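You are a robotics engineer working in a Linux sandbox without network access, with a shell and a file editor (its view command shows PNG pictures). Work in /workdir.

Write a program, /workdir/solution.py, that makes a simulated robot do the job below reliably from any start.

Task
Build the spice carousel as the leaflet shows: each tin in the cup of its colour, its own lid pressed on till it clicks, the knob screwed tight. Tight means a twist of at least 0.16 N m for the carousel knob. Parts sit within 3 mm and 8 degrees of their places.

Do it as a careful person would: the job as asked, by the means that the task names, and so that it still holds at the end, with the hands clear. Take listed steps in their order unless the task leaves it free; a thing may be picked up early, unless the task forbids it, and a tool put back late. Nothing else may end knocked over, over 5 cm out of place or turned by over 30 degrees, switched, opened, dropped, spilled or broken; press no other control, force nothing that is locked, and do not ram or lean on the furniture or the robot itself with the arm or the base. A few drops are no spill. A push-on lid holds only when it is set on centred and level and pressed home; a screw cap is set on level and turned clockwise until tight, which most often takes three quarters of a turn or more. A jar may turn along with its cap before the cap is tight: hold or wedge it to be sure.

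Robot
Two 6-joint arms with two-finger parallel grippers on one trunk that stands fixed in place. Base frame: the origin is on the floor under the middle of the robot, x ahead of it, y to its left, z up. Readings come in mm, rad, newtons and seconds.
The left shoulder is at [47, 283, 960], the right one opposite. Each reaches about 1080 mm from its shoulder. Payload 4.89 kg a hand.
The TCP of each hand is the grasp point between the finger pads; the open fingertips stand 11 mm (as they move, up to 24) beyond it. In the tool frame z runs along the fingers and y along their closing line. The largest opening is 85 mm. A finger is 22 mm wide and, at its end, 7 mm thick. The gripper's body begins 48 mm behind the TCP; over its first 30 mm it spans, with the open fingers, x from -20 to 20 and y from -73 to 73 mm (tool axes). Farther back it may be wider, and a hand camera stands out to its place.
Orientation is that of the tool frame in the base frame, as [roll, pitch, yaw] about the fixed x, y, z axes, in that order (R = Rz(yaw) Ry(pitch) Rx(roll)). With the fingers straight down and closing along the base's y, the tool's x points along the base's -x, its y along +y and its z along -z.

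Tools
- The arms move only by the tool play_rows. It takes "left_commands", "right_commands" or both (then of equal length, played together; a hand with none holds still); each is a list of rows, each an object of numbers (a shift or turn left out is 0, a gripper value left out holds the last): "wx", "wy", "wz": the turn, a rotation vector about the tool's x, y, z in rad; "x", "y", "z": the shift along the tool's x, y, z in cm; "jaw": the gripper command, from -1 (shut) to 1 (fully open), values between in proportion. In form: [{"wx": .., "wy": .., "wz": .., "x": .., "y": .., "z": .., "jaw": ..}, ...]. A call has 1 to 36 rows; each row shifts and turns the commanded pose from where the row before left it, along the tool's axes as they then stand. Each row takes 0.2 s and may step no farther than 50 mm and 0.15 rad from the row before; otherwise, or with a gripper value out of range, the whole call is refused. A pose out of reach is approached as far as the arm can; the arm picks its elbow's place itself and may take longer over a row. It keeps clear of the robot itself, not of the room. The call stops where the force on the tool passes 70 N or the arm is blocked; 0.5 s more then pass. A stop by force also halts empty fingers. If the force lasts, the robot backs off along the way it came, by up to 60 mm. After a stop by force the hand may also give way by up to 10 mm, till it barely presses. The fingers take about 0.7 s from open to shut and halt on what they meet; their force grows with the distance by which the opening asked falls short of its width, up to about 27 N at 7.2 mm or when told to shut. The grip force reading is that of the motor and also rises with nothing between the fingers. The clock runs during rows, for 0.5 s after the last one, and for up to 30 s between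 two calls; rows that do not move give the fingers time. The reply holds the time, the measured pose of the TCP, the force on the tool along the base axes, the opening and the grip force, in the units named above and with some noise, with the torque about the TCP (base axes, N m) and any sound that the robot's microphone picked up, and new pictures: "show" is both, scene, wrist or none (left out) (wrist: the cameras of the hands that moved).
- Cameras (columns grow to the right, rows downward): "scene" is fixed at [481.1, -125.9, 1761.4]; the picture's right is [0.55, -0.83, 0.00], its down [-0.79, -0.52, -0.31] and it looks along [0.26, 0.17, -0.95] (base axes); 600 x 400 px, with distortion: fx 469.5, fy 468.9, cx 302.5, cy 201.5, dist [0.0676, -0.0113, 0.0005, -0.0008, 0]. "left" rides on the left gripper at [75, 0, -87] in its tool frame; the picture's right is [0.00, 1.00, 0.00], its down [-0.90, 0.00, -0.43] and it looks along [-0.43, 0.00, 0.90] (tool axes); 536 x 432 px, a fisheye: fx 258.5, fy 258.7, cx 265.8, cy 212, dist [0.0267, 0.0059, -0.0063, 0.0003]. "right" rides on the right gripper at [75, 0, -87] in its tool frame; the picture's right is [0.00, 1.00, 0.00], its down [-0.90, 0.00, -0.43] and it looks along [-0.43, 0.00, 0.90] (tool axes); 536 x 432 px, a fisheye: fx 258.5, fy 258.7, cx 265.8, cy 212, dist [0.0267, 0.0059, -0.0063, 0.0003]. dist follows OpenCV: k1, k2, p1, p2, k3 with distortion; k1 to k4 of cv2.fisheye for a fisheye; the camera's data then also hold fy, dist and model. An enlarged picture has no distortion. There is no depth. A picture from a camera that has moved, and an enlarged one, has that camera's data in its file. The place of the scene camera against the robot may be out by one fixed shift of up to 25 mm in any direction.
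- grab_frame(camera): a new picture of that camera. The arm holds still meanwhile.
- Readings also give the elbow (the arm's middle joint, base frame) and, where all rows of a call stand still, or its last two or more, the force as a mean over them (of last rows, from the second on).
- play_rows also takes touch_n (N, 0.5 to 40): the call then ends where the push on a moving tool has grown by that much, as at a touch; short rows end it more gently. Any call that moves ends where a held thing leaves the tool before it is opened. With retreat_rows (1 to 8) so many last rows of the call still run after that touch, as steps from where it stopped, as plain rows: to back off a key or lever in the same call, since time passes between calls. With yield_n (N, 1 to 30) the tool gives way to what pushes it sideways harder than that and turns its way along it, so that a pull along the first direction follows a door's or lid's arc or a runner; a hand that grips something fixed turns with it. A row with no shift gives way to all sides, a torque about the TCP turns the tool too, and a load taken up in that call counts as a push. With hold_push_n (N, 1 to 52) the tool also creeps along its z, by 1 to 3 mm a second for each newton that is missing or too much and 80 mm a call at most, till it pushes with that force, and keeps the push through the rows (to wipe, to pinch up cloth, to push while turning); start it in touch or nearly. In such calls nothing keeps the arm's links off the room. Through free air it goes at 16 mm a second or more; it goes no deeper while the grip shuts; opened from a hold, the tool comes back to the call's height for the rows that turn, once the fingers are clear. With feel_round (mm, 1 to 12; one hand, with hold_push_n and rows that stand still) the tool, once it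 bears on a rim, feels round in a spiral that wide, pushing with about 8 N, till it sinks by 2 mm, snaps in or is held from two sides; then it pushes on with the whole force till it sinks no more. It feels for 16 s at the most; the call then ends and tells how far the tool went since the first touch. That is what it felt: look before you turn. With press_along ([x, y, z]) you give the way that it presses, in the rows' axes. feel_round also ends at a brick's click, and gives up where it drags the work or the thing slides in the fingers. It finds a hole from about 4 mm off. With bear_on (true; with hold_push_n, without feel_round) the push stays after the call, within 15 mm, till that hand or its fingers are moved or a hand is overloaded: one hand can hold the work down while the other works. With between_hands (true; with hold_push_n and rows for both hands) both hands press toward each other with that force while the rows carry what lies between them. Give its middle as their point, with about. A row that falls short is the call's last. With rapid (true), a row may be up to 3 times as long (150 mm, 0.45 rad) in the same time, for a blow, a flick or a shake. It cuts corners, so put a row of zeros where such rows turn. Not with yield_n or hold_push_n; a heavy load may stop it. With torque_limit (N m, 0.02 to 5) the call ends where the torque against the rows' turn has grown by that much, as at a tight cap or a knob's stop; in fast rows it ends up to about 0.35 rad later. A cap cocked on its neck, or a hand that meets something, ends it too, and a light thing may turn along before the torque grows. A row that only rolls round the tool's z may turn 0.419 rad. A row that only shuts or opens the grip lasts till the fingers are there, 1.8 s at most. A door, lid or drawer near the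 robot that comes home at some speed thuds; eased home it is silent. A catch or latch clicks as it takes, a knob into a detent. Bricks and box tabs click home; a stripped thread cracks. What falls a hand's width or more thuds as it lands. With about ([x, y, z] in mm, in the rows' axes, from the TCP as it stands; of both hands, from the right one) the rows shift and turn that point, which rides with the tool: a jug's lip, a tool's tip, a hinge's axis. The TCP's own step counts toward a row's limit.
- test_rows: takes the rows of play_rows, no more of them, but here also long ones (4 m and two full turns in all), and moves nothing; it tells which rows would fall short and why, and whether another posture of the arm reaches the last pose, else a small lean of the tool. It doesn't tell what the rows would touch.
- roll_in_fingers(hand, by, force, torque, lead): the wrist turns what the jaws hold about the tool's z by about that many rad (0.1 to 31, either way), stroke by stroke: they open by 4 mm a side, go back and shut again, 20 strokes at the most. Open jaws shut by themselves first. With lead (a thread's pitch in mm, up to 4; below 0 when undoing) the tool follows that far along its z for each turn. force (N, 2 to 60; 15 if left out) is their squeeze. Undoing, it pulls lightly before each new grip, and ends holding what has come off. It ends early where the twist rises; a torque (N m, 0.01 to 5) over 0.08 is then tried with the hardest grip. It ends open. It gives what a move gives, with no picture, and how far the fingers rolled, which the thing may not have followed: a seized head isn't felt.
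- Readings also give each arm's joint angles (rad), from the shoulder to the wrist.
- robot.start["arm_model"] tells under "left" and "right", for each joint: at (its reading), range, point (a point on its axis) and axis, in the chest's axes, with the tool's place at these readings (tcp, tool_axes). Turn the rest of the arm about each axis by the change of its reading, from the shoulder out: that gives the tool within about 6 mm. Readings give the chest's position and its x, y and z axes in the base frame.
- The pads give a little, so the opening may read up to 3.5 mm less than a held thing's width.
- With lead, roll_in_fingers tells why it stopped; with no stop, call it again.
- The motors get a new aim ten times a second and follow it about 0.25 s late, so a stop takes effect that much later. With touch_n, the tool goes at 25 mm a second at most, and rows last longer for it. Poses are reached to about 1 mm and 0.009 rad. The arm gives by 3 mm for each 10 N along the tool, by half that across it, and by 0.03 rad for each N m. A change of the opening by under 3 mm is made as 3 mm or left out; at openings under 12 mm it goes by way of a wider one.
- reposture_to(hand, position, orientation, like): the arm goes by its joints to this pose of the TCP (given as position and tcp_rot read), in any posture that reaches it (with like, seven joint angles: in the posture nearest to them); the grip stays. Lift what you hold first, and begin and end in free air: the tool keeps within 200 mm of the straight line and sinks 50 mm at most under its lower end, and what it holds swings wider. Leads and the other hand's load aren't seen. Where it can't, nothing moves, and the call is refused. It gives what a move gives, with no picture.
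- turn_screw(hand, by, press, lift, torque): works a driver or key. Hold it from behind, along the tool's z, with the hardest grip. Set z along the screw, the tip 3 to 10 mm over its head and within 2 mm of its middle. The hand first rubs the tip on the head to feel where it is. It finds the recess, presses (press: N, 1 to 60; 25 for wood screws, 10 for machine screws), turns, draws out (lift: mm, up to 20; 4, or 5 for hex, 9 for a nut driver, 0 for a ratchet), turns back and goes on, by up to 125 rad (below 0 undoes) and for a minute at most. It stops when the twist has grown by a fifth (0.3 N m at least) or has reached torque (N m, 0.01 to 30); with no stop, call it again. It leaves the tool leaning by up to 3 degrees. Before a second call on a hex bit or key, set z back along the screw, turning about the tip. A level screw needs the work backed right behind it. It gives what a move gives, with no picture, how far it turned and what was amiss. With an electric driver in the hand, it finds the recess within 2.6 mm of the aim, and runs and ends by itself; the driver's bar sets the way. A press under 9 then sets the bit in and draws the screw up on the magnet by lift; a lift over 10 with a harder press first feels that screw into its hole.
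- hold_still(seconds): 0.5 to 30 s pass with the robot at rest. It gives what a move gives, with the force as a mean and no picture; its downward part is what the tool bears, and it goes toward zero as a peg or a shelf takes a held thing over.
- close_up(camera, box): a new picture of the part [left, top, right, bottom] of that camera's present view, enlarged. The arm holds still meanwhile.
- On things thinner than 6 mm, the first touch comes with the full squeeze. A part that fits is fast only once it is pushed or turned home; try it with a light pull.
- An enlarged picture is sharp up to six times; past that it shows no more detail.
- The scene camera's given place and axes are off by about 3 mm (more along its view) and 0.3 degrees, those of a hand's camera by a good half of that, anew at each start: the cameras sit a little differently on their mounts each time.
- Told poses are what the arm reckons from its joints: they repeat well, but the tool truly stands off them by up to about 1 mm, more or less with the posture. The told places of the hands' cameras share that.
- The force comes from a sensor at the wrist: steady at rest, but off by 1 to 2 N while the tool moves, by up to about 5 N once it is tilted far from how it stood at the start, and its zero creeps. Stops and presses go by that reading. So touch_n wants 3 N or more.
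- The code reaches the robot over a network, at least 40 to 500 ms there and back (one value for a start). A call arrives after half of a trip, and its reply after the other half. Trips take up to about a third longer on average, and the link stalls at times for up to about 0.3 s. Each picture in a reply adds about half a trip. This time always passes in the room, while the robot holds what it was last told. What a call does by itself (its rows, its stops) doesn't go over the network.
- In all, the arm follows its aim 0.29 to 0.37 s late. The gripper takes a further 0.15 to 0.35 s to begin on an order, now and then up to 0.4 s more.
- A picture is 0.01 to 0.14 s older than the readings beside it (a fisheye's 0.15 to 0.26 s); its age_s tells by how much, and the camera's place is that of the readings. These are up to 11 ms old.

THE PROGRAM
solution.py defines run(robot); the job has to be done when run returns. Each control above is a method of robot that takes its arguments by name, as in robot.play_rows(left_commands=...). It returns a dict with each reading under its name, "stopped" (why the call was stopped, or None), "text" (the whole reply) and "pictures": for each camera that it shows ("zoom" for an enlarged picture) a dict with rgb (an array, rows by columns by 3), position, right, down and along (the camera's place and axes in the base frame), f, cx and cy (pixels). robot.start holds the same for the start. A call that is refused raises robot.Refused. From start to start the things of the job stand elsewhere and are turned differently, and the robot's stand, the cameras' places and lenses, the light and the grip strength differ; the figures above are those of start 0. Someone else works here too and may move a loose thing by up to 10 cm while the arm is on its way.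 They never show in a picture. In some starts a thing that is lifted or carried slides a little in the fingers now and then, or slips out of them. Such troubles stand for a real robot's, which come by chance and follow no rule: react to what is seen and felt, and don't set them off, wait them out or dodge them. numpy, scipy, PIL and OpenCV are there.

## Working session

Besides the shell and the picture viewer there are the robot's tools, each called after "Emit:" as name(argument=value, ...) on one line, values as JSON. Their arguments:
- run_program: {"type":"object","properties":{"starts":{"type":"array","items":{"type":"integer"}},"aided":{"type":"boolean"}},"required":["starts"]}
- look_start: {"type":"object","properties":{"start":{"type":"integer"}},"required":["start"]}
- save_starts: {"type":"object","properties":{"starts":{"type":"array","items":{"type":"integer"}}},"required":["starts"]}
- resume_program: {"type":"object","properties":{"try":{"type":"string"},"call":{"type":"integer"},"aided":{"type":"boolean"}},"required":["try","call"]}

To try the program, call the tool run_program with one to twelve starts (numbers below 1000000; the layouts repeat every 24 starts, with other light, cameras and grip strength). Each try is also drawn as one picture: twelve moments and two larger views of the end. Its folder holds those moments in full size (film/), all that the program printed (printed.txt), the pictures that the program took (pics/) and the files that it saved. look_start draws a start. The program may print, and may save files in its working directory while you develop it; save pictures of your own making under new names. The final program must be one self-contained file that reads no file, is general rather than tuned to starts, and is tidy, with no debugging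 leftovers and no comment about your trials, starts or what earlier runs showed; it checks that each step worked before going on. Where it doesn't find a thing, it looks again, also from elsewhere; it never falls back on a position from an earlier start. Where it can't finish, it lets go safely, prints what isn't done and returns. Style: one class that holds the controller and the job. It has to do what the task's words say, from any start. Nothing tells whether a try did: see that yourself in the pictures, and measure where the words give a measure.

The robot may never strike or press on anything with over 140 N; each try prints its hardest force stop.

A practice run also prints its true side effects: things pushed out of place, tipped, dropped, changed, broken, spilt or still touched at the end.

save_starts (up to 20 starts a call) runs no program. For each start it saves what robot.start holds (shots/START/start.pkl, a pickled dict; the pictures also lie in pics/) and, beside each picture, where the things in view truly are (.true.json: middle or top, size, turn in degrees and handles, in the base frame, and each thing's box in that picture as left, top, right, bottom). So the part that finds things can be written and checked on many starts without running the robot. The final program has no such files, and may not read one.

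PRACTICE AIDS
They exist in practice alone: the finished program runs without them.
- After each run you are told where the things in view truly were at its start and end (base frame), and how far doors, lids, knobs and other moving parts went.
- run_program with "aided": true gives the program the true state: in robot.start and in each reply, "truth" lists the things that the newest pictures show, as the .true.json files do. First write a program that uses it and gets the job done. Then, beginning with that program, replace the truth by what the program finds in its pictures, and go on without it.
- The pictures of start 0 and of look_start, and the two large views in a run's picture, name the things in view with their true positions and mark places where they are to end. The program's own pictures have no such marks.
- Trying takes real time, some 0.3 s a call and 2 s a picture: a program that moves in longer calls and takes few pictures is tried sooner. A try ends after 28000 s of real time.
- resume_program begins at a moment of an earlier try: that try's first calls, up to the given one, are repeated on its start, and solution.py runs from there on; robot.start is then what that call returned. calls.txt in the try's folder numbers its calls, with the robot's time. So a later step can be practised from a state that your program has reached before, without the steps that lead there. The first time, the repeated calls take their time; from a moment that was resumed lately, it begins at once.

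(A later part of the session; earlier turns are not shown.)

```bash
cd /workdir; cat src/a_head.py src/b_core.py
```

```text
"""Builds the spice carousel in the leaflet's order, guided by the hand cameras and the force readings.

Lengths are in mm and angles in degrees. A hand pose is [x, y, z, yaw, tilt]: the jaws always close level,
yaw is the heading away from the hand's camera, and a positive tilt swings the fingers towards that heading.
A part's origin is the middle of its underside and its z axis is the axis that it is turned about.
"""
from collections import Counter
from contextlib import suppress
from operator import attrgetter
from types import SimpleNamespace

import cv2
import numpy as np
from scipy.spatial.transform import Rotation

UP = np.array([0.0, 0.0, 1.0])
SIDE = {"left": 1, "right": -1}

# The arm: stretched length, sideways offset of the wrist, last link and tool.
ARM_LENGTH, WRIST_OFFSET, WRIST_LINK, TOOL_LENGTH = 817.0, 134.0, 100.0, 242.0
# How far the fingertips stand beyond the TCP, by opening.
TIP_BY_GAP = ([0, 25, 35, 45, 60, 72, 85.3], [24.3, 23.9, 23.0, 21.7, 18.9, 15.6, 11.0])
# Edges of an open finger pad in the tool frame, with y counted from the pad's face.
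PAD_EDGES = [((-11, 0.25, -24), (-11, 0.25, 6)), ((-7, 0.25, 11), (7, 0.25, 11)), ((9.8, 1, 9.3), (9.8, 6, 9.3)),
             ((11, 6.95, -24), (11, 6.95, 6)), ((11, 1.8, -24), (11, 1.8, 6)), ((11, 2.5, -26.6), (11, 6.2, -26.6)),
             ((-11, 0.7, -26.6), (-11, 3.2, -26.6))]

# Half sections (radius, height) of the turned shapes.
PROFILES = {
    "foot": [(0, 0), (55.8, 0), (56, 12), (50, 18), (6, 18), (6, 137), (4, 138.5), (4, 150), (3, 152), (0, 152)],
    "washer": [(6.9, 0), (15.6, 0), (15.75, 9), (7.3, 9)],
    "spacer": [(6.6, 0), (10, 0), (9.9, 50), (7.4, 50), (6.7, 48.7)],
    "open tin": [(0, 0), (20.8, 0), (21.5, 10), (21.5, 36.3), (20.4, 39), (20.3, 46.5), (18.9, 48), (0, 48)],
    "closed tin": [(0, 0), (20.6, 0), (21.5, 10), (21.5, 39.5), (23.4, 39.6), (23.5, 51.7), (0, 51.7)],
    "lid": [(0, 10), (21, 10), (21, 0), (23.3, 0), (23.5, 12.7), (0, 12.7)],
    "deck": [(6.8, 0), (68.8, 0), (68.9, 6.3), (13, 6.1), (13, 29.7), (7.1, 30)],
    "cup": [(0, 5.8), (25.1, 6.1), (25.3, 20.5), (23.7, 20.5), (22.5, 6.4), (0, 6.4)],
    "knob": [(0, 0), (11, 0), (7.9, 40), (15.9, 46), (15.9, 60), (12, 64), (0, 64)],
}
CUP_CIRCLE, CUP_FLOOR, CUP_RIM = 42.0, 6.0, 20.5

# Each deck's cups, counter-clockwise from above; cups of the same index stand opposite each other.
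DECKS = {"herb deck": ("purple", "green", "teal"), "spice deck": ("red", "orange", "yellow")}
HUES = {"red": -6, "orange": 22, "yellow": 49, "green": 122, "teal": 194, "purple": 257}
OPEN_TINS = ("green", "orange", "red")
# The kind and the colour of each part.
KIT = {"foot": ("foot", "grey"), "washer": ("washer", "yellow"), "spacer": ("spacer", "grey"), "knob": ("knob", "black"),
       **{name: ("deck", None) for name in DECKS},
       **{f"{colour} tin": ("open tin" if colour in OPEN_TINS else "closed tin", colour) for colour in HUES},
       **{f"{colour} lid": ("lid", colour) for colour in OPEN_TINS}}
# Heights over the table at which the parts on the post come to rest.
LEVELS = {"foot": 0.0, "washer": 18.0, "herb deck": 27.0, "spacer": 57.0, "spice deck": 107.0, "knob": 137.0}
POST_TOP, LID_SEAT = 152.0, 39.0
# The knob's thread: how high the knob rests on it before it is turned, its pitch, and the twist to be given (N m).
THREAD_LENGTH, THREAD_PITCH, KNOB_TWIST = 9.5, 1.5, 0.26
ATTEMPTS = 5

# For a standing part: its width between the pads, the height of the fingertips over its underside,
# and how much of that depth of grip may be given up to a tilt.
GRIPS = {"foot": (12.0, 110.0, 8.0), "washer": (31.5, 0.5, 0.7), "deck": (26.0, 21.0, 0.8), "spacer": (20.0, 35.0, 5.0),
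         "open tin": (43.0, 20.0, 5.0), "closed tin": (47.0, 33.0, 5.0), "lid": (47.0, 1.0, 1.5), "knob": (32.0, 42.0, 4.0)}
# For a lying part: where along its axis it is taken.
LYING_GRIPS = {"knob": 53.0, "spacer": 38.0, "open tin": 29.0, "closed tin": 45.0, "lid": 6.0, "washer": 4.5,
               "deck": 22.0, "foot": 40.0}
TILTS = (0, 8, -8, 16, -16, 24, -24, 30, -30, 35, -35, 40, -40, 45, -45)
OPEN_BY, RELEASE_BY = 24.0, 16.0
YAWS = np.arange(-220.0, 221.0, 10.0)
# The tallest loose part, the room that is kept over things, and the height allowed for furniture beside the table.
LOOSE_HEIGHT, HEADROOM, FURNITURE_HEIGHT = 52.0, 18.0, 178.0
HOUSING_RADIUS = 65.0

# The places in front of the robot that are searched, and how far the table's tint and shade may vary (log units).
MAP_PITCH = 3.0
WORKSPACE = np.stack(np.meshgrid(np.arange(480, 1160, MAP_PITCH), np.arange(-520, 700, MAP_PITCH)), -1)
TABLE_TINT_RANGE, TABLE_SHADE_RANGE = 0.085, 0.75
# The hands look down from these places across the workspace, in turn from near and from far: (x, tilt, x looked at).
STATIONS = (-100, -225, -350, 25, 150, 275, 400, 525)
VANTAGES = ((700, 0, 750), (800, 12, 880))

# The radii at which each kind shows on the map of the table.
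BLOB_RADII = {"foot": (45, 70), "deck": (55, 90), "washer": (10, 26), "spacer": (7, 22), "knob": (11, 28),
              "lid": (12, 38), "open tin": (12, 38), "closed tin": (12, 38)}
# Scores are given as shares of what a clear view of each kind yields; speckled and black parts show their edges badly.
CLEAR_SCORES = dict.fromkeys(PROFILES, 0.85) | {"foot": 0.55, "knob": 0.65, "spacer": 0.8}
SURE_SCORE, FOUND_SCORE, FAINT_SCORE = 0.82, 0.62, 0.45
SCORE = attrgetter("score")
# How far the axis of a lying part is from the vertical.
LYING_TILTS = {"knob": 84.0, "spacer": 90.0, "open tin": 90.0, "closed tin": 87.0}

EDGE_SLOPE = 2.5
RAY_STEPS = np.geomspace(0.5, 220, 80)


class CarouselBuilder:
    """The controller of both arms and the job that they do."""

    def __init__(self, robot):
        self.robot = robot
        self.state = dict(robot.start)
        # Until it is measured, the table is taken to be as high as the start pose allows.
        self.table = self.state["right_position"][2] - 200
        self.heard = ""
        self.mishaps = (RuntimeError, ValueError, LookupError, robot.Refused)
        self.kit = {name: SimpleNamespace(name=name, kind=kind, colour=colour, pos=None, rot=np.eye(3), seated=False,
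                                          steady=False)
                    for name, (kind, colour) in KIT.items()}
        self.parts = {}
        self.seen = set()
        self.white = np.ones(3)
        self.clutter = np.zeros((0, 5))
        self.ground = None
        self.sections = {kind: self.section_mask(profile) for kind, profile in PROFILES.items()}
        self.hands = {}
        for name, side in SIDE.items():
            position, axes = self.measured(name)
            picture = robot.start["pictures"][name]
            self.hands[name] = SimpleNamespace(
                name=name, side=side, lens=picture, held=None, grip=None, gap=85.0, way_back=None, calibration=0.0,
                base=np.add(self.state["chest position"], robot.start["arm_model"][name]["point"][0]),
                aim=(position, axes), aim_trust=1, pose=np.r_[position, 0.0, 0.0],
                home=np.array([470.0, side * 400.0, position[2], 0.0, 0.0]),
                camera_at=axes.T @ (picture["position"] - position),
                camera_axes=np.array([picture[key] for key in ("right", "down", "along")]) @ axes,
                camera_shift=np.zeros(3), camera_turn=np.eye(3))
        self.active = self.hands["left"]

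    # ---- geometry of the robot ----

    @staticmethod
    def turn(axis, degrees):
        return Rotation.from_rotvec(np.asarray(axis, float) * np.radians(degrees)).as_matrix()

    @staticmethod
    def frame(pose):
        """The tool's axes, as columns, at one hand pose or an array of them."""
        yaw, tilt = np.radians(pose[..., 3]), np.radians(pose[..., 4:5])
        ahead = np.stack([np.cos(yaw), np.sin(yaw), 0 * yaw], -1)
        across = np.stack([-np.sin(yaw), np.cos(yaw), 0 * yaw], -1)
        return np.stack([-np.cos(tilt) * ahead - np.sin(tilt) * UP, across, np.sin(tilt) * ahead - np.cos(tilt) * UP], -1)

    def posture(self, hand, poses):
        """For each pose: the reach that the arm has to spare, and the middles of its wrist housings."""
        axes = self.frame(poses)
        wrist = poses[:, :3] - TOOL_LENGTH * axes[:, :, 2]
        out = wrist - hand.base
        heading = np.arctan2(out[:, 1], out[:, 0])
        heading += hand.side * np.arcsin(np.minimum(WRIST_OFFSET / np.hypot(out[:, 0], out[:, 1]), 1))
        ahead = np.c_[np.cos(heading), np.sin(heading), 0 * heading]
        across = np.cross(UP, ahead)
        link = np.cross(axes[:, :, 2], across)
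        link /= np.linalg.norm(link, axis=1, keepdims=True)
        knuckle = wrist - WRIST_LINK * link
        spare = ARM_LENGTH - np.hypot(((knuckle - hand.base) * ahead).sum(1), knuckle[:, 2] - hand.base[2])
        roll = np.degrees(np.arctan2((link * axes[:, :, 1]).sum(1), -(link * axes[:, :, 0]).sum(1)))
        wound = np.maximum(abs(roll), abs(poses[:, 3] - np.degrees(heading))) > 166
        housings = np.stack([wrist, knuckle, knuckle + hand.side * 130 * across], 1)
        return np.where(wound, -1000.0, spare), housings

    @staticmethod
    def tip(gap):
        return float(np.interp(gap, *TIP_BY_GAP))

    def hand_boxes(self, gap):
        """Boxes (low corner, high corner) in the tool frame that cover the hand; the camera's come last."""
        half, tip = gap / 2, self.tip(gap)
        finger = [((-11, half, tip - 37.5), (11, half + 7.5, tip)),
                  ((-9, half + 7, tip - 45), (9, half + 13.5, tip - 6)),
                  ((-15, half + 1, tip - 56), (15, half + 32, tip - 39)),
                  ((-15, half + 12, -92), (15, 62 + 0.15 * gap, tip - 54)),
                  ((-20, max(0.55 * half, 11), -62), (20, half + 12, tip - 50))]
        mirrored = [((low[0], -high[1], low[2]), (high[0], -low[1], high[2])) for low, high in finger]
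        body = [((-20, -28, -62), (20, 28, -48)), ((-20, -42, -100), (20, 42, -62)), ((-38, -38, -200), (38, 38, -97)),
                ((-55, -17, -122), (-31, 17, -81)), ((38, -6, -126), (70, 6, -102)),
                ((62, -16, -112), (86, 16, -82)), ((72, -16, -118), (98, 16, -97))]
        return np.array(finger + mirrored + body, float)

    def hand_points(self, gap):
        """Points on the hand's skin, in the tool frame."""
        points = []
        for low, high in self.hand_boxes(gap):
            counts = 2 * np.ceil((high - low) / np.interp(high[2], [-95, 0], [42, 16])).astype(int) + 1
            grid = np.stack(np.meshgrid(*map(np.linspace, low, high, counts)), -1).reshape(-1, 3)
            points.append(grid[((grid == low) | (grid == high)).any(1)])
        return np.concatenate(points)

    # ---- commands ----

    def call(self, control, **arguments):
        reply = getattr(self.robot, control)(**arguments)
        self.state.update(reply)
        self.heard += " ".join(line for line in reply["text"].splitlines() if line.startswith("heard"))
        return reply

    def measured(self, name):
        return (np.array(self.state[name + "_position"], float),
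                Rotation.from_euler("xyz", self.state[name + "_tcp_rot"]).as_matrix())

    def reading(self, hand, what):
        return np.array(self.state[f"{hand.name}_{what}"], float)

    def resync(self, hand):
        """Takes the measured pose as the commanded one, after a call that chose its own end."""
        position, axes = hand.aim = self.measured(hand.name)
        hand.aim_trust = 0
        yaw = np.degrees(np.arctan2(-axes[0, 1], axes[1, 1]))
        joints = np.degrees(self.reading(hand, "joint angles"))
        yaw += 360 * np.round((hand.side * (joints[6] - joints[0]) - yaw) / 360)
        hand.pose = np.r_[position, yaw, np.degrees(np.arctan2(-axes[2, 0], -axes[2, 2]))]

    def glide(self, hand, *waypoints, step=35.0, free=True, **options):
        """Moves straight through the waypoints. Returns why it was stopped, or None."""
        poses, last, way = [], hand.pose, np.zeros(5)
        for goal in waypoints:
            change = goal - last
            size = max(np.linalg.norm(change[:3]) / step, np.hypot(*change[3:]) / 7.5)
            if size < 0.002:
                continue
            if poses and way @ change < 0.6 * np.linalg.norm(way) * np.linalg.norm(change):
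                poses.append(last)
            poses += list(np.linspace(last, goal, int(np.ceil(size)) + 1)[1:])
            last, way = goal, change
        poses.append(last)
        position, axes = hand.aim
        rows = []
        for pose in poses:
            shift = axes.T @ (pose[:3] - position) / 10
            twist = Rotation.from_matrix(axes.T @ self.frame(pose)).as_rotvec()
            rows.append(dict(zip(("x", "y", "z", "wx", "wy", "wz"), map(float, np.round(np.r_[shift, twist], 6)))))
            position, axes = pose[:3], self.frame(pose)
        for first in range(0, len(rows), 36):
            reply = self.call("play_rows", **{hand.name + "_commands": rows[first:first + 36]}, **options)
            hand.pose = poses[min(first + 35, len(poses) - 1)].copy()
            if reply["stopped"] or "out of reach" in reply["text"]:
                self.resync(hand)
                return reply["stopped"] or "out of reach"
        hand.aim = (position, axes)
        if free:
            # The joints stick a little, so each reading only nudges the estimate of the commanded pose.
            true_position, true_axes = self.measured(hand.name)
            gain = 1.0 if np.linalg.norm(true_position - position) > 2.5 else max(1 / (hand.aim_trust + 1), 0.3)
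            hand.aim_trust += 1
            twist = Rotation.from_matrix(axes.T @ true_axes).as_rotvec()
            hand.aim = (position + gain * (true_position - position), axes @ Rotation.from_rotvec(gain * twist).as_matrix())
        return None

    def jaws(self, hand, gap):
        """Drives the jaws towards an opening and returns the one that they reach."""
        self.call("play_rows", **{hand.name + "_commands": [{"jaw": float(np.clip(gap / 42.5 - 1, -1, 1))}]})
        hand.gap = float(self.reading(hand, "finger_gap"))
        return hand.gap

    # ---- pictures ----

    def snap(self, hand, point, radius):
        """An enlarged picture of the ball of that radius round a point, from the hand's camera."""
        position, axes = self.measured(hand.name)
        lens = hand.lens
        ray = hand.camera_axes @ (axes.T @ (point - position) - hand.camera_at)
        off_axis = np.hypot(*ray[:2]) + 1e-9
        middle = np.array([lens["cx"], lens["cy"]]) + lens["f"] * np.arctan2(off_axis, ray[2]) * ray[:2] / off_axis
        size = np.array(lens["rgb"].shape[1::-1])
        half = np.clip(lens["f"] * np.arctan(radius / np.linalg.norm(ray)), 36, size[1] / 2)
        middle = np.clip(middle, half, size - half)
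        box = [int(round(edge)) for edge in np.r_[middle - half, middle + half]]
        picture = self.robot.close_up(camera=hand.name, box=box)["pictures"]["zoom"]
        looks = np.array([picture[key] for key in ("right", "down", "along")])
        return SimpleNamespace(
            rgb=picture["rgb"], f=picture["f"], centre=np.array([picture["cx"], picture["cy"]]), slopes={}, patches={},
            origin=picture["position"] + axes @ hand.camera_shift, axes=looks @ axes @ hand.camera_turn.T @ axes.T,
            tool=(position, axes), boxes=self.hand_boxes(hand.gap)[:-3])

    @staticmethod
    def project(view, points):
        rays = (points - view.origin) @ view.axes.T
        return view.centre + view.f * rays[..., :2] / np.maximum(rays[..., 2:], 1e-3)

    @staticmethod
    def sample(image, pixels):
        pixels = pixels.astype(np.float32)
        return cv2.remap(image, pixels[..., 0], pixels[..., 1], cv2.INTER_LINEAR)

    @staticmethod
    def edge_field(image, blur):
        """The colour structure tensor of an image as (energy, cos 2a, sin 2a); a is the direction across the edge."""
        smooth = cv2.GaussianBlur(np.sqrt(image.astype(np.float32) + 12) * 22, (0, 0), blur)
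        dx, dy = (cv2.Sobel(smooth, -1, *order) * (blur / 8) for order in ((1, 0), (0, 1)))
        return np.stack([(dx * dx + dy * dy).sum(2), (dx * dx - dy * dy).sum(2), 2 * (dx * dy).sum(2)], -1)

    def across(self, view, blur, pixels, normals):
        """At pixels (n x m) along n normals: the slope across the edge, and how well an edge there agrees (-1 to 1)."""
        if blur not in view.slopes:
            view.slopes[blur] = self.edge_field(view.rgb, blur)
        field = self.sample(view.slopes[blur], pixels)
        nx, ny = normals[:, :1], normals[:, 1:]
        lean = field[..., 1] * (nx * nx - ny * ny) + field[..., 2] * 2 * nx * ny
        return np.sqrt(np.maximum(field[..., 0] + lean, 0) / 2), lean / (field[..., 0] + EDGE_SLOPE ** 2)

    def normals(self, view, points, tangents):
        pixels = self.project(view, points)
        along = self.project(view, points + 0.1 * tangents) - pixels
        return pixels, along[:, ::-1] * [-1, 1] / (np.linalg.norm(along, axis=1, keepdims=True) + 1e-9)

    def nearest_edges(self, view, pixels, normals, reach):
        """How far along each normal the likeliest edge within reach lies, and its weight."""
        steps = np.arange(-np.ceil(reach) - 0.5, np.ceil(reach) + 0.6, 0.5)
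        slope, _ = self.across(view, 1.0, pixels[:, None] + normals[:, None] * steps[:, None], normals)
        inner = slope[:, 1:-1]
        merit = ((inner >= slope[:, :-2]) & (inner > slope[:, 2:])) * inner * np.exp(-(steps[1:-1] / reach) ** 2)
        best, each = merit.argmax(1) + 1, np.arange(len(pixels))
        before, peak, after = (slope[each, best + k] for k in (-1, 0, 1))
        offset = steps[best] + 0.25 * (before - after) / np.minimum(before - 2 * peak + after, -1e-6)
        weight = (merit.max(1) > 0) * peak ** 2 / (peak ** 2 + 9 * EDGE_SLOPE ** 2) / (1 + (2.5 * offset / reach) ** 2)
        return np.where(weight > 0, offset, 0), weight

    # ---- fitting shapes to pictures ----

    @staticmethod
    def section_mask(profile):
        mask = np.zeros((800, 400), np.uint8)
        cv2.fillPoly(mask, [np.round((np.array(profile) + [0, 1]) * 5).astype(np.int32)], 1)
        axis = mask[:, 0].copy()
        mask = cv2.erode(mask, np.ones((3, 3), np.uint8))
        mask[:, 0] = axis
        return mask > 0

    @staticmethod
    def cup_offset(index):
        angle = np.radians(120 * index)
        return CUP_CIRCLE * np.array([np.cos(angle), np.sin(angle), 0])

    def solids(self, part):
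        """The turned shapes that a part consists of, each with its offset."""
        cups = [("cup", self.cup_offset(index)) for index in range(3)] if part.kind == "deck" else []
        return [(part.kind, np.zeros(3))] + cups

    def hidden(self, view, points, blockers):
        """Which points are outside the picture or behind the hand or one of the blockers."""
        pixels = self.project(view, points)
        hidden = ((pixels < 4) | (pixels > np.array(view.rgb.shape[1::-1]) - 5)).any(1)
        rays = view.origin - points
        position, axes = view.tool
        start, way = ((points - position) @ axes)[:, None], (rays @ axes)[:, None] + 1e-9
        low, high = (view.boxes[:, 0] - 0.7 - start) / way, (view.boxes[:, 1] + 0.7 - start) / way
        hidden |= (np.maximum(np.minimum(low, high).max(2), 0) < np.maximum(low, high).min(2)).any(1)
        rays /= np.linalg.norm(rays, axis=1, keepdims=True)
        for part in blockers:
            for kind, offset in self.solids(part):
                size = np.max(PROFILES[kind], 0)
                start, way = (points - part.pos) @ part.rot - offset, rays @ part.rot
                miss = np.linalg.norm(np.cross(start - UP * size[1] / 2, way), axis=1)
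                near = np.flatnonzero(~hidden & (miss < np.hypot(size[0], size[1] / 2) + 1))
                probe = start[near, None] + way[near, None] * RAY_STEPS[:, None]
                rows = np.clip(probe[..., 2] * 5 + 5.5, 0, 799).astype(int)
                columns = np.minimum(np.hypot(probe[..., 0], probe[..., 1]) * 5 + 0.5, 399).astype(int)
                hidden[near] = self.sections[kind][rows, columns].any(1)
        return hidden

    def contour(self, view, part, blockers, spacing):
        """Points and tangents, in the part's frame, of those of its edges and outlines that the view shows."""
        points, tangents = [], []
        for kind, offset in self.solids(part):
            eye = (view.origin - part.pos) @ part.rot - offset
            profile = PROFILES[kind]
            for (r0, z0), (r1, z1) in zip(profile, profile[1:] + profile[:1]):
                if r0 == 0:
                    continue
                angles = np.linspace(0, 2 * np.pi, int(np.clip(2 * np.pi * r0 / spacing, 16, 150)), endpoint=False)
                points.append(offset + np.c_[r0 * np.cos(angles), r0 * np.sin(angles), z0 + 0 * angles])
                tangents.append(np.c_[-np.sin(angles), np.cos(angles), 0 * angles])
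                grazing = (r0 + (r1 - r0) / (z1 - z0) * (eye[2] - z0)) / (np.hypot(*eye[:2]) + 1e-9) if z1 - z0 > 4 else 1
                if abs(grazing) < 0.95:
                    for angle in np.arctan2(eye[1], eye[0]) + np.array([-1, 1]) * np.arccos(grazing):
                        ends = np.array([[r * np.cos(angle), r * np.sin(angle), z] for r, z in ((r0, z0), (r1, z1))])
                        line = np.linspace(*ends, int((z1 - z0) / spacing / 1.5) + 3)[1:-1]
                        points.append(offset + line)
                        tangents.append(np.tile((ends[1] - ends[0]) / np.linalg.norm(ends[1] - ends[0]), (len(line), 1)))
        points, tangents = np.concatenate(points), np.concatenate(tangents)
        seen = ~self.hidden(view, points @ part.rot.T + part.pos, [part] + blockers)
        return points[seen], tangents[seen]

    @staticmethod
    def moved(part, twist, pivot):
        """A copy of the part, shifted by twist[:3] and turned about the pivot by the rotation vector twist[3:]."""
        turn = Rotation.from_rotvec(twist[3:]).as_matrix()
        return SimpleNamespace(**{**vars(part), "pos": pivot + turn @ (part.pos - pivot) + twist[:3], "rot": turn @ part.rot})

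    def align(self, views, edges, body, freedoms, pivot, reaches):
        """Fits the pose of a body to the pictures' edges; edges(view, body) gives the points and tangents in its frame.

        Each row of freedoms is a twist that the body may make, scaled to the size that is to be expected.
        """
        amounts = np.zeros(len(freedoms))
        for index, reach in enumerate(reaches):
            now = self.moved(body, amounts @ freedoms, pivot)
            if index % 3 == 0:
                outlines = [(view, *edges(view, now)) for view in views]
            stiffness, pull = np.eye(len(amounts)), -amounts
            for view, local, directions in outlines:
                if len(local) < 12:
                    continue
                pixel = np.linalg.norm(pivot - view.origin) / view.f
                points = local @ now.rot.T + now.pos
                pixels, normals = self.normals(view, points, directions @ now.rot.T)
                offset, weight = self.nearest_edges(view, pixels, normals, max(reach / pixel, 1.5))
                weight *= (pixel / 0.6) ** 2 * 200 / len(points)
                nudged = points + 0.01 * (freedoms[:, None, :3] + np.cross(freedoms[:, None, 3:], points - pivot))
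                effects = ((self.project(view, nudged) - pixels) * normals).sum(2) * 100
                stiffness += (effects * weight) @ effects.T
                pull += effects @ (weight * offset)
            amounts += np.linalg.solve(stiffness, pull)
        return self.moved(body, amounts @ freedoms, pivot)

    def sweep(self, view, local, directions, body, shifts, blur):
        """How well the edges of a body agree with the picture, blurred by that length, at each of the shifts."""
        if len(local) < 12:
            return np.full(len(shifts), -1.0)
        points = local @ body.rot.T + body.pos
        blur = max(1.0, round(blur * view.f / np.linalg.norm(points.mean(0) - view.origin)))
        _, normals = self.normals(view, points, directions @ body.rot.T)
        return self.across(view, blur, self.project(view, points[:, None] + shifts), normals)[1].mean(0)

    def fit(self, view, part, freedoms, search, blockers=(), turns=(np.zeros(3),), pivot=None):
        """Finds a part near its supposed pose; returns a copy of it with the fitted pose and a score.

        It is first sought as far as search along the first two freedoms, at each of the trial turns.
        """
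        blockers = list(blockers)
        pivot = self.middle(part) if pivot is None else pivot
        pixel = np.linalg.norm(pivot - view.origin) / view.f
        pitch = max(search / 14, 0.7, pixel)
        ways = freedoms[:2, :3] / np.linalg.norm(freedoms[:2, :3], axis=1, keepdims=True)
        ticks = np.arange(-np.ceil(search / pitch), np.ceil(search / pitch) + 1) * pitch
        shifts = np.stack(np.meshgrid(ticks, ticks), -1).reshape(-1, 2) @ ways
        best = (-np.inf, part)
        for turn in turns:
            trial = self.moved(part, np.r_[0, 0, 0, turn], pivot)
            scores = self.sweep(view, *self.contour(view, trial, blockers, 5.0), trial, shifts, 0.6 * pitch)
            if scores.max() > best[0]:
                best = (scores.max(), self.moved(trial, np.r_[shifts[scores.argmax()], 0, 0, 0], pivot))
        found = self.align([view], lambda _, body: self.contour(view, body, blockers, 2.0), best[1], freedoms, pivot,
                           np.array([1.6, 1.3, 1.0, 0.8, 0.6, 0.5, 0.4]) * max(1.0, pitch / 1.2))
        local, directions = self.contour(view, found, blockers, 2.0)
        score = self.sweep(view, local, directions, found, np.zeros((1, 3)), 0.25)[0]
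        found.score = score / CLEAR_SCORES[part.kind]
        found.edge_count = len(local)
        return found

    @staticmethod
    def middle(part):
        return part.pos + part.rot[:, 2] * np.max(PROFILES[part.kind], 0)[1] / 2

    def calibrate(self, hand):
        """Corrects the pose of the hand's camera from where it sees the open finger pads."""
        hand.camera_shift, hand.camera_turn = np.zeros(3), np.eye(3)
        position, axes = self.measured(hand.name)
        view = self.snap(hand, position - 6 * axes[:, 2], 70)
        ends = (np.array(PAD_EDGES) + [0, self.reading(hand, "finger_gap") / 2, 0])
        ends = np.concatenate([ends, ends * [1, -1, 1]])
        local = np.linspace(ends[:, 0], ends[:, 1], 14).reshape(-1, 3)
        directions = np.tile(ends[:, 1] - ends[:, 0], (14, 1))
        directions /= np.linalg.norm(directions, axis=1, keepdims=True)
        pads = SimpleNamespace(pos=position, rot=axes)
        ticks = np.arange(-7.2, 7.3, 0.6)
        shifts = np.stack(np.meshgrid(ticks, ticks, ticks), -1).reshape(-1, 3)
        pads.pos = position + shifts[self.sweep(view, local, directions, pads, shifts, 0.0).argmax()]
        pads = self.align([view], lambda *_: (local, directions), pads, np.diag([3, 3, 3, 0.006, 0.006, 0.006]),
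                          position, [0.9, 0.8, 0.6, 0.6, 0.5, 0.5])
        hand.camera_turn = pads.rot.T @ axes
        hand.camera_shift = pads.rot.T @ (view.origin - pads.pos) - axes.T @ (view.origin - position)
        hand.calibration = self.sweep(view, local, directions, pads, np.zeros((1, 3)), 0.0)[0]
```

```bash
cd /workdir; cat src/c_find.py
```

```text
    # ---- finding things ----

    def bare_map(self, view):
        """Per pixel: 1 for the bare table, -1 for anything else and 0 where the hand is in the way."""
        tones = np.log(cv2.GaussianBlur(view.rgb.astype(np.float32), (0, 0), 1.5) + 6)
        tint, light = tones[..., ::2] - tones[..., 1:2], tones[..., 1]
        weight = np.exp(3 * (light - light.max()))
        counts, bins = np.histogramdd(tint.reshape(-1, 2), 100, [(-1, 1)] * 2, weights=weight.ravel())
        commonest = np.unravel_index(cv2.GaussianBlur(counts, (0, 0), 1).argmax(), counts.shape)
        view.tint = bins[0][list(commonest)] + 0.01
        alike = np.linalg.norm(tint - view.tint, axis=2) < TABLE_TINT_RANGE
        bare = alike & (light > np.average(light, weights=alike * weight) - TABLE_SHADE_RANGE)
        bare &= self.edge_field(view.rgb, 1.0)[..., 0] < (4 * EDGE_SLOPE) ** 2
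        pixels = np.stack(np.meshgrid(*(np.linspace(0, n, 100) for n in light.shape[::-1])), -1).reshape(-1, 2)
        far = view.origin + 400 * np.c_[(pixels - view.centre) / view.f, np.ones(len(pixels))] @ view.axes
        blocked = cv2.dilate(self.hidden(view, far, []).reshape(100, 100).astype(np.float32), np.ones((3, 3)))
        return np.where(bare, 1, -1).astype(np.float32) * (cv2.resize(blocked, light.shape[::-1]) < 0.5)

    def votes(self, views, grid, height):
        """For a grid of places at one height: the sum of what the views say, and how many of them see each place."""
        points = np.dstack([grid, np.full(grid.shape[:2], height)])
        said = np.array([self.sample(view.bare, self.project(view, points)) for view in views])
        return said.sum(0), abs(said).sum(0)

    def rough_table_height(self, views):
        """The height at which the views agree best on where the table is bare."""
        def agreement(height):
            total, count = self.votes(views, WORKSPACE[::2, ::2], height)
            return (total ** 2 - count).sum() / (count ** 2 - count).sum()
        return max(np.arange(self.table - 260, self.table + 60, 5), key=agreement)

    def map_table(self, views, heights):
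        """For each place of the workspace: how far it lies inside the bare table, inside a thing on it, and inside its edge."""
        totals, counts = np.swapaxes([self.votes(views, WORKSPACE, self.table + height) for height in heights], 0, 1)
        seen = counts[0] > 0.5
        bare = (totals[0] > -0.3 * counts[0]) & ~((totals < -0.7 * counts) & (counts > 1.5)).any(0) & seen
        _, labels, stats, _ = cv2.connectedComponentsWithStats(cv2.morphologyEx(np.uint8(bare), cv2.MORPH_OPEN, np.ones((3, 3))))
        bare = labels == 1 + stats[1:, cv2.CC_STAT_AREA].argmax()
        top = cv2.fillConvexPoly(np.zeros(bare.shape, np.uint8), cv2.convexHull(cv2.findNonZero(np.uint8(bare))), 1) > 0
        return [cv2.distanceTransform(np.pad(np.uint8(mask), 1), cv2.DIST_L2, 5)[1:-1, 1:-1] * MAP_PITCH
                for mask in (bare, top & seen & ~bare, top)]

    @staticmethod
    def blobs(depth):
        """Discs (x, y, radius) that fill the things on the table, the largest first."""
        depth, discs = depth.copy(), []
        while depth.max() > 5:
            place, radius = WORKSPACE.reshape(-1, 2)[depth.argmax()], depth.max()
            discs.append((*place, radius))
            depth = np.minimum(depth, np.linalg.norm(WORKSPACE - place, axis=2) - radius + 2)
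        return np.array(discs).reshape(-1, 3)

    def classify(self, view, pixels, colour):
        """For rows of pixels: whether they are nearest to a colour, and how saturated they are."""
        balanced = pixels / self.white / np.percentile(view.rgb[::8, ::8, 1], 90)
        hue, saturation, light = cv2.split(cv2.cvtColor(np.float32(balanced), cv2.COLOR_RGB2HSV))
        if colour not in HUES:
            return (saturation < 0.25) & (light < (0.45 if colour == "black" else 2)), np.ones(hue.shape)
        return abs((hue[..., None] - list(HUES.values()) + 180) % 360 - 180).argmin(-1) == list(HUES).index(colour), saturation

    def likeness(self, views, part, colour, solid=0, blockers=()):
        """The share of a colour among the coloured points that the views show of one of a part's shapes."""
        kind, offset = self.solids(part)[solid]
        profile = np.array(PROFILES[kind], float)
        ring = np.exp(2j * np.pi * np.arange(14) / 14)
        points = np.concatenate([np.c_[r * ring.real, r * ring.imag, z + 0 * ring.real]
                                 for ends in zip(profile, np.roll(profile, -1, 0))
                                 for r, z in np.linspace(*ends, int(np.linalg.norm(ends[1] - ends[0]) / 4) + 2)[1:-1]])
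        points = (points + offset) @ part.rot.T + part.pos
        share, total = 0.0, 0.02
        for view in views:
            alike, saturation = self.classify(view, self.sample(view.rgb, self.project(view, points)[None]), colour)
            shown = ~self.hidden(view, points, [part, *blockers])
            weight = np.clip(saturation[0, shown] - 0.2, 0, 0.25)
            share, total = share + weight @ alike[0, shown], total + (weight + 0.02).sum()
        return share / total

    def match(self, views, part, shifts, blur, blockers=()):
        """A copy of the part at the shift where its edges agree best with all the views together, with a score."""
        total, count = np.zeros(len(shifts)), 0
        for view in views:
            local, directions = self.contour(view, part, list(blockers), 4.0)
            if len(local) >= 12:
                total += len(local) * self.sweep(view, local, directions, part, shifts, blur)
                count += len(local)
        found = self.moved(part, np.r_[shifts[total.argmax()], 0, 0, 0], part.pos)
        found.score = total.max() / (count + 20) / CLEAR_SCORES[part.kind]
        return found

    @staticmethod
    def lattice(reach, pitch, height=0.0):
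        """Shifts of up to reach on the level, and of up to height up and down."""
        level, up = (pitch * np.arange(-np.floor(size / pitch), np.floor(size / pitch) + 1) for size in (reach, height))
        return np.stack(np.meshgrid(level, level, up), -1).reshape(-1, 3)

    @staticmethod
    def lowest(part):
        radii, heights = np.transpose(PROFILES[part.kind])
        return part.pos[2] + (heights * part.rot[2, 2] - radii * np.hypot(*part.rot[:2, 2])).min()

    def posed(self, part, rot, place):
        """A copy of the part that rests on the table in an attitude, with its middle over a place."""
        copy = SimpleNamespace(**{**vars(part), "pos": np.r_[place - rot[:2, 2] * self.size(part)[1] / 2, 0], "rot": rot})
        copy.pos[2] = self.table - self.lowest(copy)
        return copy

    def attitudes(self, part, fallen):
        """The ways in which a part may stand on the table, or else those in which it may lie on it."""
        if fallen:
            return [self.turn(UP, heading) @ self.turn([0, 1, 0], LYING_TILTS[part.kind])
                    for heading in range(0, 360, 15) if part.kind in LYING_TILTS]
        return [self.turn(UP, spin) for spin in (range(0, 120, 12) if part.kind == "deck" else [0])]

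    def colour_match(self, views, part, blockers=()):
        """How surely the colours at a part's pose are its own; a deck is turned so that its cups' colours are right."""
        if part.kind != "deck":
            return min(1.0, 2 * self.likeness(views, part, part.colour, 0, blockers))
        shares = np.array([[self.likeness(views, part, colour, 1 + cup) for cup in range(3)] for colour in DECKS[part.name]])
        sums = [np.trace(np.roll(shares, -turn, 1)) / 3 for turn in range(3)]
        part.rot = part.rot @ self.turn(UP, 120 * np.argmax(sums))
        return min(1.0, 2 * max(sums))

    def nearest_views(self, views, point):
        return sorted((view for view in views if not self.hidden(view, point[None], [])[0]),
                      key=lambda view: np.linalg.norm(view.origin - point))[:4]

    def best_match(self, views, trials, reach):
        """The trial pose that fits best when it is shifted on the level within reach and turned a little."""
        found = max((self.match(views, trial, self.lattice(reach, 3), 2.4) for trial in trials), key=SCORE)
        turns = [-7, -3.5, 0, 3.5, 7] if len(trials) > 1 else [0]
        trials = [self.moved(found, np.r_[0, 0, 0, UP * np.radians(turn)], self.middle(found)) for turn in turns]
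        return max((self.match(views, trial, self.lattice(3, 1), 1.0) for trial in trials), key=SCORE)

    def candidates(self, views, place, parts, fallen):
        """The poses at which each of some parts of one kind fits best on the table near a place."""
        views = self.nearest_views(views, np.r_[place, self.table + 20])
        trials = [self.posed(parts[0], rot, place) for rot in self.attitudes(parts[0], fallen)]
        if not trials:
            return []
        found = self.best_match(views, trials, 24)
        copies = [SimpleNamespace(**{**vars(part), "pos": found.pos, "rot": found.rot}) for part in parts]
        for copy in copies:
            copy.score = found.score * self.colour_match(views, copy) if found.score > 0.25 else 0.0
        return copies

    def covered(self, discs, parts):
        """Which discs have their middles on one of the parts."""
        return self.aside(discs[:, None], self.columns(parts, False)).min(1, initial=np.inf) < 5

    def recognise(self, views, found):
        """Adds the poses of the parts that are not yet among those found, first of those that clearly stand."""
        seeds, options = self.blobs(self.map_table(views, (3, 15, 30, 48))[1]), []
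        for fallen, least_score in ((False, SURE_SCORE), (True, FOUND_SCORE)):
            for seed in seeds[~self.covered(seeds, found.values())]:
                for kind, (least, most) in BLOB_RADII.items():
                    parts = [part for part in self.kit.values() if part.kind == kind and part.name not in found]
                    if parts and least <= seed[2] <= most:
                        options += self.candidates(views, seed[:2], parts, fallen)
            for option in sorted(options, key=SCORE, reverse=True):
                if option.score > least_score and not self.covered(self.middle(option)[None], found.values())[0]:
                    found.setdefault(option.name, option)
        for name, part in self.kit.items():
            resting = found.get(name)
            if resting is None or name in self.parts and not self.unmoved(resting):
                known = [pose for pose in found.values() if pose.name != name]
                closer = self.find_fallen(views, part, self.likely_places(views, part, resting, seeds, known), known)
                if closer.score > (min(resting.score, SURE_SCORE) if resting else FOUND_SCORE):
                    found[name] = closer
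            elif name in self.parts and self.lean(part) > 130:
                found[name] = part

    def unmoved(self, pose):
        return pose.name in self.parts and np.linalg.norm(pose.pos - self.parts[pose.name].pos) < 5

    def colour_votes(self, views, colour, points):
        """How well the views agree that there is a patch of a colour at each of a grid of points."""
        total, count = 0.0, 1.0
        for view in views:
            if colour not in view.patches:
                alike, saturation = self.classify(view, view.rgb, colour)
                vivid = np.float32(alike * np.clip(4 * saturation - 1.2, 0, 1) * abs(view.bare))
                view.patches[colour] = np.dstack([cv2.GaussianBlur(vivid, (0, 0), 12), abs(view.bare)])
            said = self.sample(view.patches[colour], self.project(view, points))
            total, count = total + said[..., 0], count + said[..., 1]
        return total / count

    def landmarks(self, part):
        """The middles of a deck's cups, or the middle of any other part, each with its colour."""
        if part.kind == "deck":
            return [(self.cup_offset(cup) + UP * (CUP_FLOOR + CUP_RIM) / 2, colour) for cup, colour in enumerate(DECKS[part.name])]
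        return [(UP * self.size(part)[1] / 2, part.colour)]

    def likely_places(self, views, part, resting, seeds, known):
        """Where the first landmark of a part that has fallen may be, the likeliest place first."""
        landmark, colour = self.landmarks(part)[0]
        places = []
        if colour != "grey":
            grid = WORKSPACE[::2, ::2][self.ground[::2, ::2] > 0]
            points = np.array([np.c_[grid, np.full(len(grid), self.table + height)] for height in range(6, 190, 6)])
            votes, points = self.colour_votes(views, colour, points).ravel(), points.reshape(-1, 3)
            taken = [other.pos + other.rot @ at for other in known for at, tint in self.landmarks(other) if tint == colour]
            for _ in range(3):
                for place in taken + places:
                    votes[np.linalg.norm((points - place) * [1, 1, 0.6], axis=1) < 25] = 0
                if votes.max() > 0.1:
                    places.append(points[votes.argmax()])
        if part.kind != "deck":
            if part.name != "foot" and self.support(part).seated:
                places.insert(1, self.seat(part) + landmark + 4 * UP)
            seeds = seeds[~self.covered(seeds, known) & (self.aside(seeds[:, None], self.clutter).min(1, initial=np.inf) > 10)]
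            places += [np.r_[seed[:2], self.table + 18] for seed in seeds[:3]]
        return [resting.pos + resting.rot @ landmark, *places] if resting else places

    def inspect(self, place, radius):
        """Close pictures of a place from several sides."""
        hand = self.hands["left" if place[1] > 0 else "right"]
        views = []
        for yaw in (-105, -35, 35, 105):
            for tilt in (15, 30):
                pose = np.r_[place, yaw, tilt]
                pose = self.above(hand, pose - np.r_[120 * self.frame(pose)[:, 2], 0, 0])
                if self.posture(hand, pose[None])[0] > 30:
                    self.travel(hand, pose)
                    views.append(self.snap(hand, place, radius))
                    break
        return views

    def find_fallen(self, views, part, places, known):
        """Looks closely for a part in any attitude: it may lean on other things or lie on them."""
        deck, best = part.kind == "deck", SimpleNamespace(score=0.0)
        step, landmarks = 9 if deck else 18, self.landmarks(part)
        angles = [(heading, tilt, spin) for tilt in range(0, 60 if deck else 181, step)
                  for heading in np.linspace(0, 360, int(360 / step * np.sin(np.radians(tilt))) + 1, endpoint=False)
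                  for spin in (range(0, 360, 8) if deck else [0])]
        rots = Rotation.from_euler("ZYZ", angles, degrees=True).as_matrix()
        for place in places:
            close = self.inspect(place, 125 if deck else self.size(part)[1] / 2 + 45) or self.nearest_views(views, place)
            blockers = [other for other in known if np.linalg.norm(other.pos - place) < 170]
            origins, chosen = place - rots @ landmarks[0][0], range(len(rots))
            if deck:
                votes = sum(self.colour_votes(views, colour, (origins + rots @ at)[None])[0] for at, colour in landmarks)
                chosen = np.argsort(-votes)[:40]
            trials = [self.match(close, SimpleNamespace(**{**vars(part), "pos": origins[index], "rot": rots[index]}),
                                 self.lattice(12, 4, 16), 2.5, blockers) for index in chosen]
            for trial in sorted(trials, key=SCORE)[-16:]:
                trial = self.align(close, lambda view, body: self.contour(view, body, blockers, 3.0), trial,
                                   np.diag([5, 5, 5, 0.2, 0.2, 0.2]), self.middle(trial), [4, 3.5, 3, 2.5, 2, 1.5, 1.2, 1, 1])
                trial = self.match(close, trial, np.zeros((1, 3)), 0.5, blockers)
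                trial.score *= self.colour_match(close, trial, blockers)
                # An upturned lid shows all the edges of an upright one, and those of its hollow as well.
                trial.score += 0.15 * (part.kind == "lid" and self.lean(trial) > 130 and trial.score > SURE_SCORE)
                best = max(best, trial, key=SCORE)
            if best.score > SURE_SCORE:
                break
        if best.score and part.kind in ("washer", "spacer") and self.lean(best) > 90:
            best = self.moved(best, np.r_[0, 0, 0, np.pi * best.rot[:, 1]], self.middle(best))
        if best.score and self.lean(best) < 4:
            best.rot = self.turn(UP, self.spin(best.rot))
        if best.score and abs(self.lowest(best) - self.table) < 2.5:
            best.pos[2] += self.table - self.lowest(best)
        return best

    def find_carousel(self, views):
        """Finds the unfinished carousel anew by its uppermost deck, or else by its foot."""
        top = next(self.kit[name] for name in ("spice deck", "herb deck", "foot") if self.kit[name].seated)
        views = self.nearest_views(views, self.middle(top))
        trials = [SimpleNamespace(**{**vars(top), "rot": rot}) for rot in self.attitudes(top, False)]
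        for reach in (9, 120):
            found = self.best_match(views, trials, reach)
            if found.score * self.colour_match(views, found) > FAINT_SCORE:
                return self.move_carousel(top, found)

    def move_carousel(self, part, found):
        """Moves the record of the carousel along with one of its parts."""
        self.kit["foot"].pos[:2], part.rot = found.pos[:2], found.rot
        for other in self.parts.values():
            if other.seated:
                other.pos = self.seat(other)

    def look_around(self, swap):
        """Takes pictures of the whole workspace; swap chooses the other vantage at each station."""
        views = []
        for index, y in enumerate(STATIONS):
            hand = self.hands["left" if y > 0 else "right"]
            x, tilt, target = VANTAGES[(index + swap) % 2]
            if hand.gap < 80:
                self.jaws(hand, 85)
            self.travel(hand, np.array([x, y, self.state["chest position"][2] + 110, 0, tilt]))
            if hand.calibration < 0.82:
                self.calibrate(hand)
            views.append(self.snap(hand, np.array([target, y, self.table]), 265))
            views[-1].bare = self.bare_map(views[-1])
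        self.white = np.exp(np.insert(np.median([view.tint for view in views], 0), 1, 0))
        return views

    def measure_table(self, views):
        """Finds the table's height in the pictures, and then exactly by a light touch at an empty place."""
        hand = self.hands["left"]
        self.table = self.rough_table_height(views)
        room, _, self.ground = self.map_table(views, (0, 20, 45))
        poses = np.c_[WORKSPACE.reshape(-1, 2), np.tile([self.table + self.tip(0), 0, 0], (room.size, 1))]
        merit = np.minimum(room.ravel(), 70) + np.minimum(poses[:, 1], 0) / 2 - poses[:, 0] / 100
        high = [0, 0, POST_TOP + HEADROOM, 0, 0]
        goal = poses[np.where(self.posture(hand, poses + high)[0] > 30, merit, -np.inf).argmax()]
        self.jaws(hand, 0)
        self.travel(hand, goal + high)
        self.move(hand, goal + [0, 0, 60, 0, 0])
        self.move(hand, goal + [0, 0, 10, 0, 0], step=5.0, touch_n=7.0)
        if not self.glide(hand, goal - [0, 0, 40, 0, 0], step=1.3, touch_n=4.0):
            raise RuntimeError("the table is not where it was seen")
        self.table = hand.pose[2] - self.tip(0)
        self.move(hand, hand.pose + high)

    def note_clutter(self, views):
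        """Notes what else stands on the table, taller the wider it is, and room for furniture to the right of it."""
        _, things, self.ground = self.map_table(views, (3,))
        discs = self.blobs(things * (self.ground > 8))
        discs = discs[self.aside(discs[:, None], self.columns(self.parts.values(), False)).min(1, initial=np.inf) > 12]
        x, y = WORKSPACE[self.ground > 0].min(0)
        self.clutter = np.vstack([np.c_[discs, self.table + 15 + 2 * discs[:, 2], 0 * discs[:, 2]],
                                  (x + 400, y - 430, 0, self.table + FURNITURE_HEIGHT, 400)])

    def survey(self):
        """Looks the table over, from other places too if need be, and notes where each part is."""
        begun = self.kit["washer"].seated
        found = {name: part for name, part in self.parts.items() if part.seated and begun}
        for swap in (0, 1):
            views = self.look_around(swap)
            if not self.parts and not swap:
                self.measure_table(views)
            if begun:
                self.find_carousel(views)
            self.recognise(views, found)
            for name, pose in found.items():
                part = self.kit[name]
                part.steady = self.unmoved(pose)
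                part.pos, part.rot, part.seated = pose.pos, pose.rot, part.seated and part.steady
                self.parts[name] = part
            if len(found) == len(self.kit):
                break
        if not self.seen:
            self.note_clutter(views)
        self.seen = set(found)

    def locate(self, hand, part):
        """Corrects the pose of a loose part from close by."""
        found = self.sight(hand, part, 9)
        if found.score > FOUND_SCORE:
            part.pos, part.rot = np.r_[found.pos[:2], part.pos[2]], found.rot
        elif not part.steady:
            raise RuntimeError(f"the {part.name} is not where it was seen")
```

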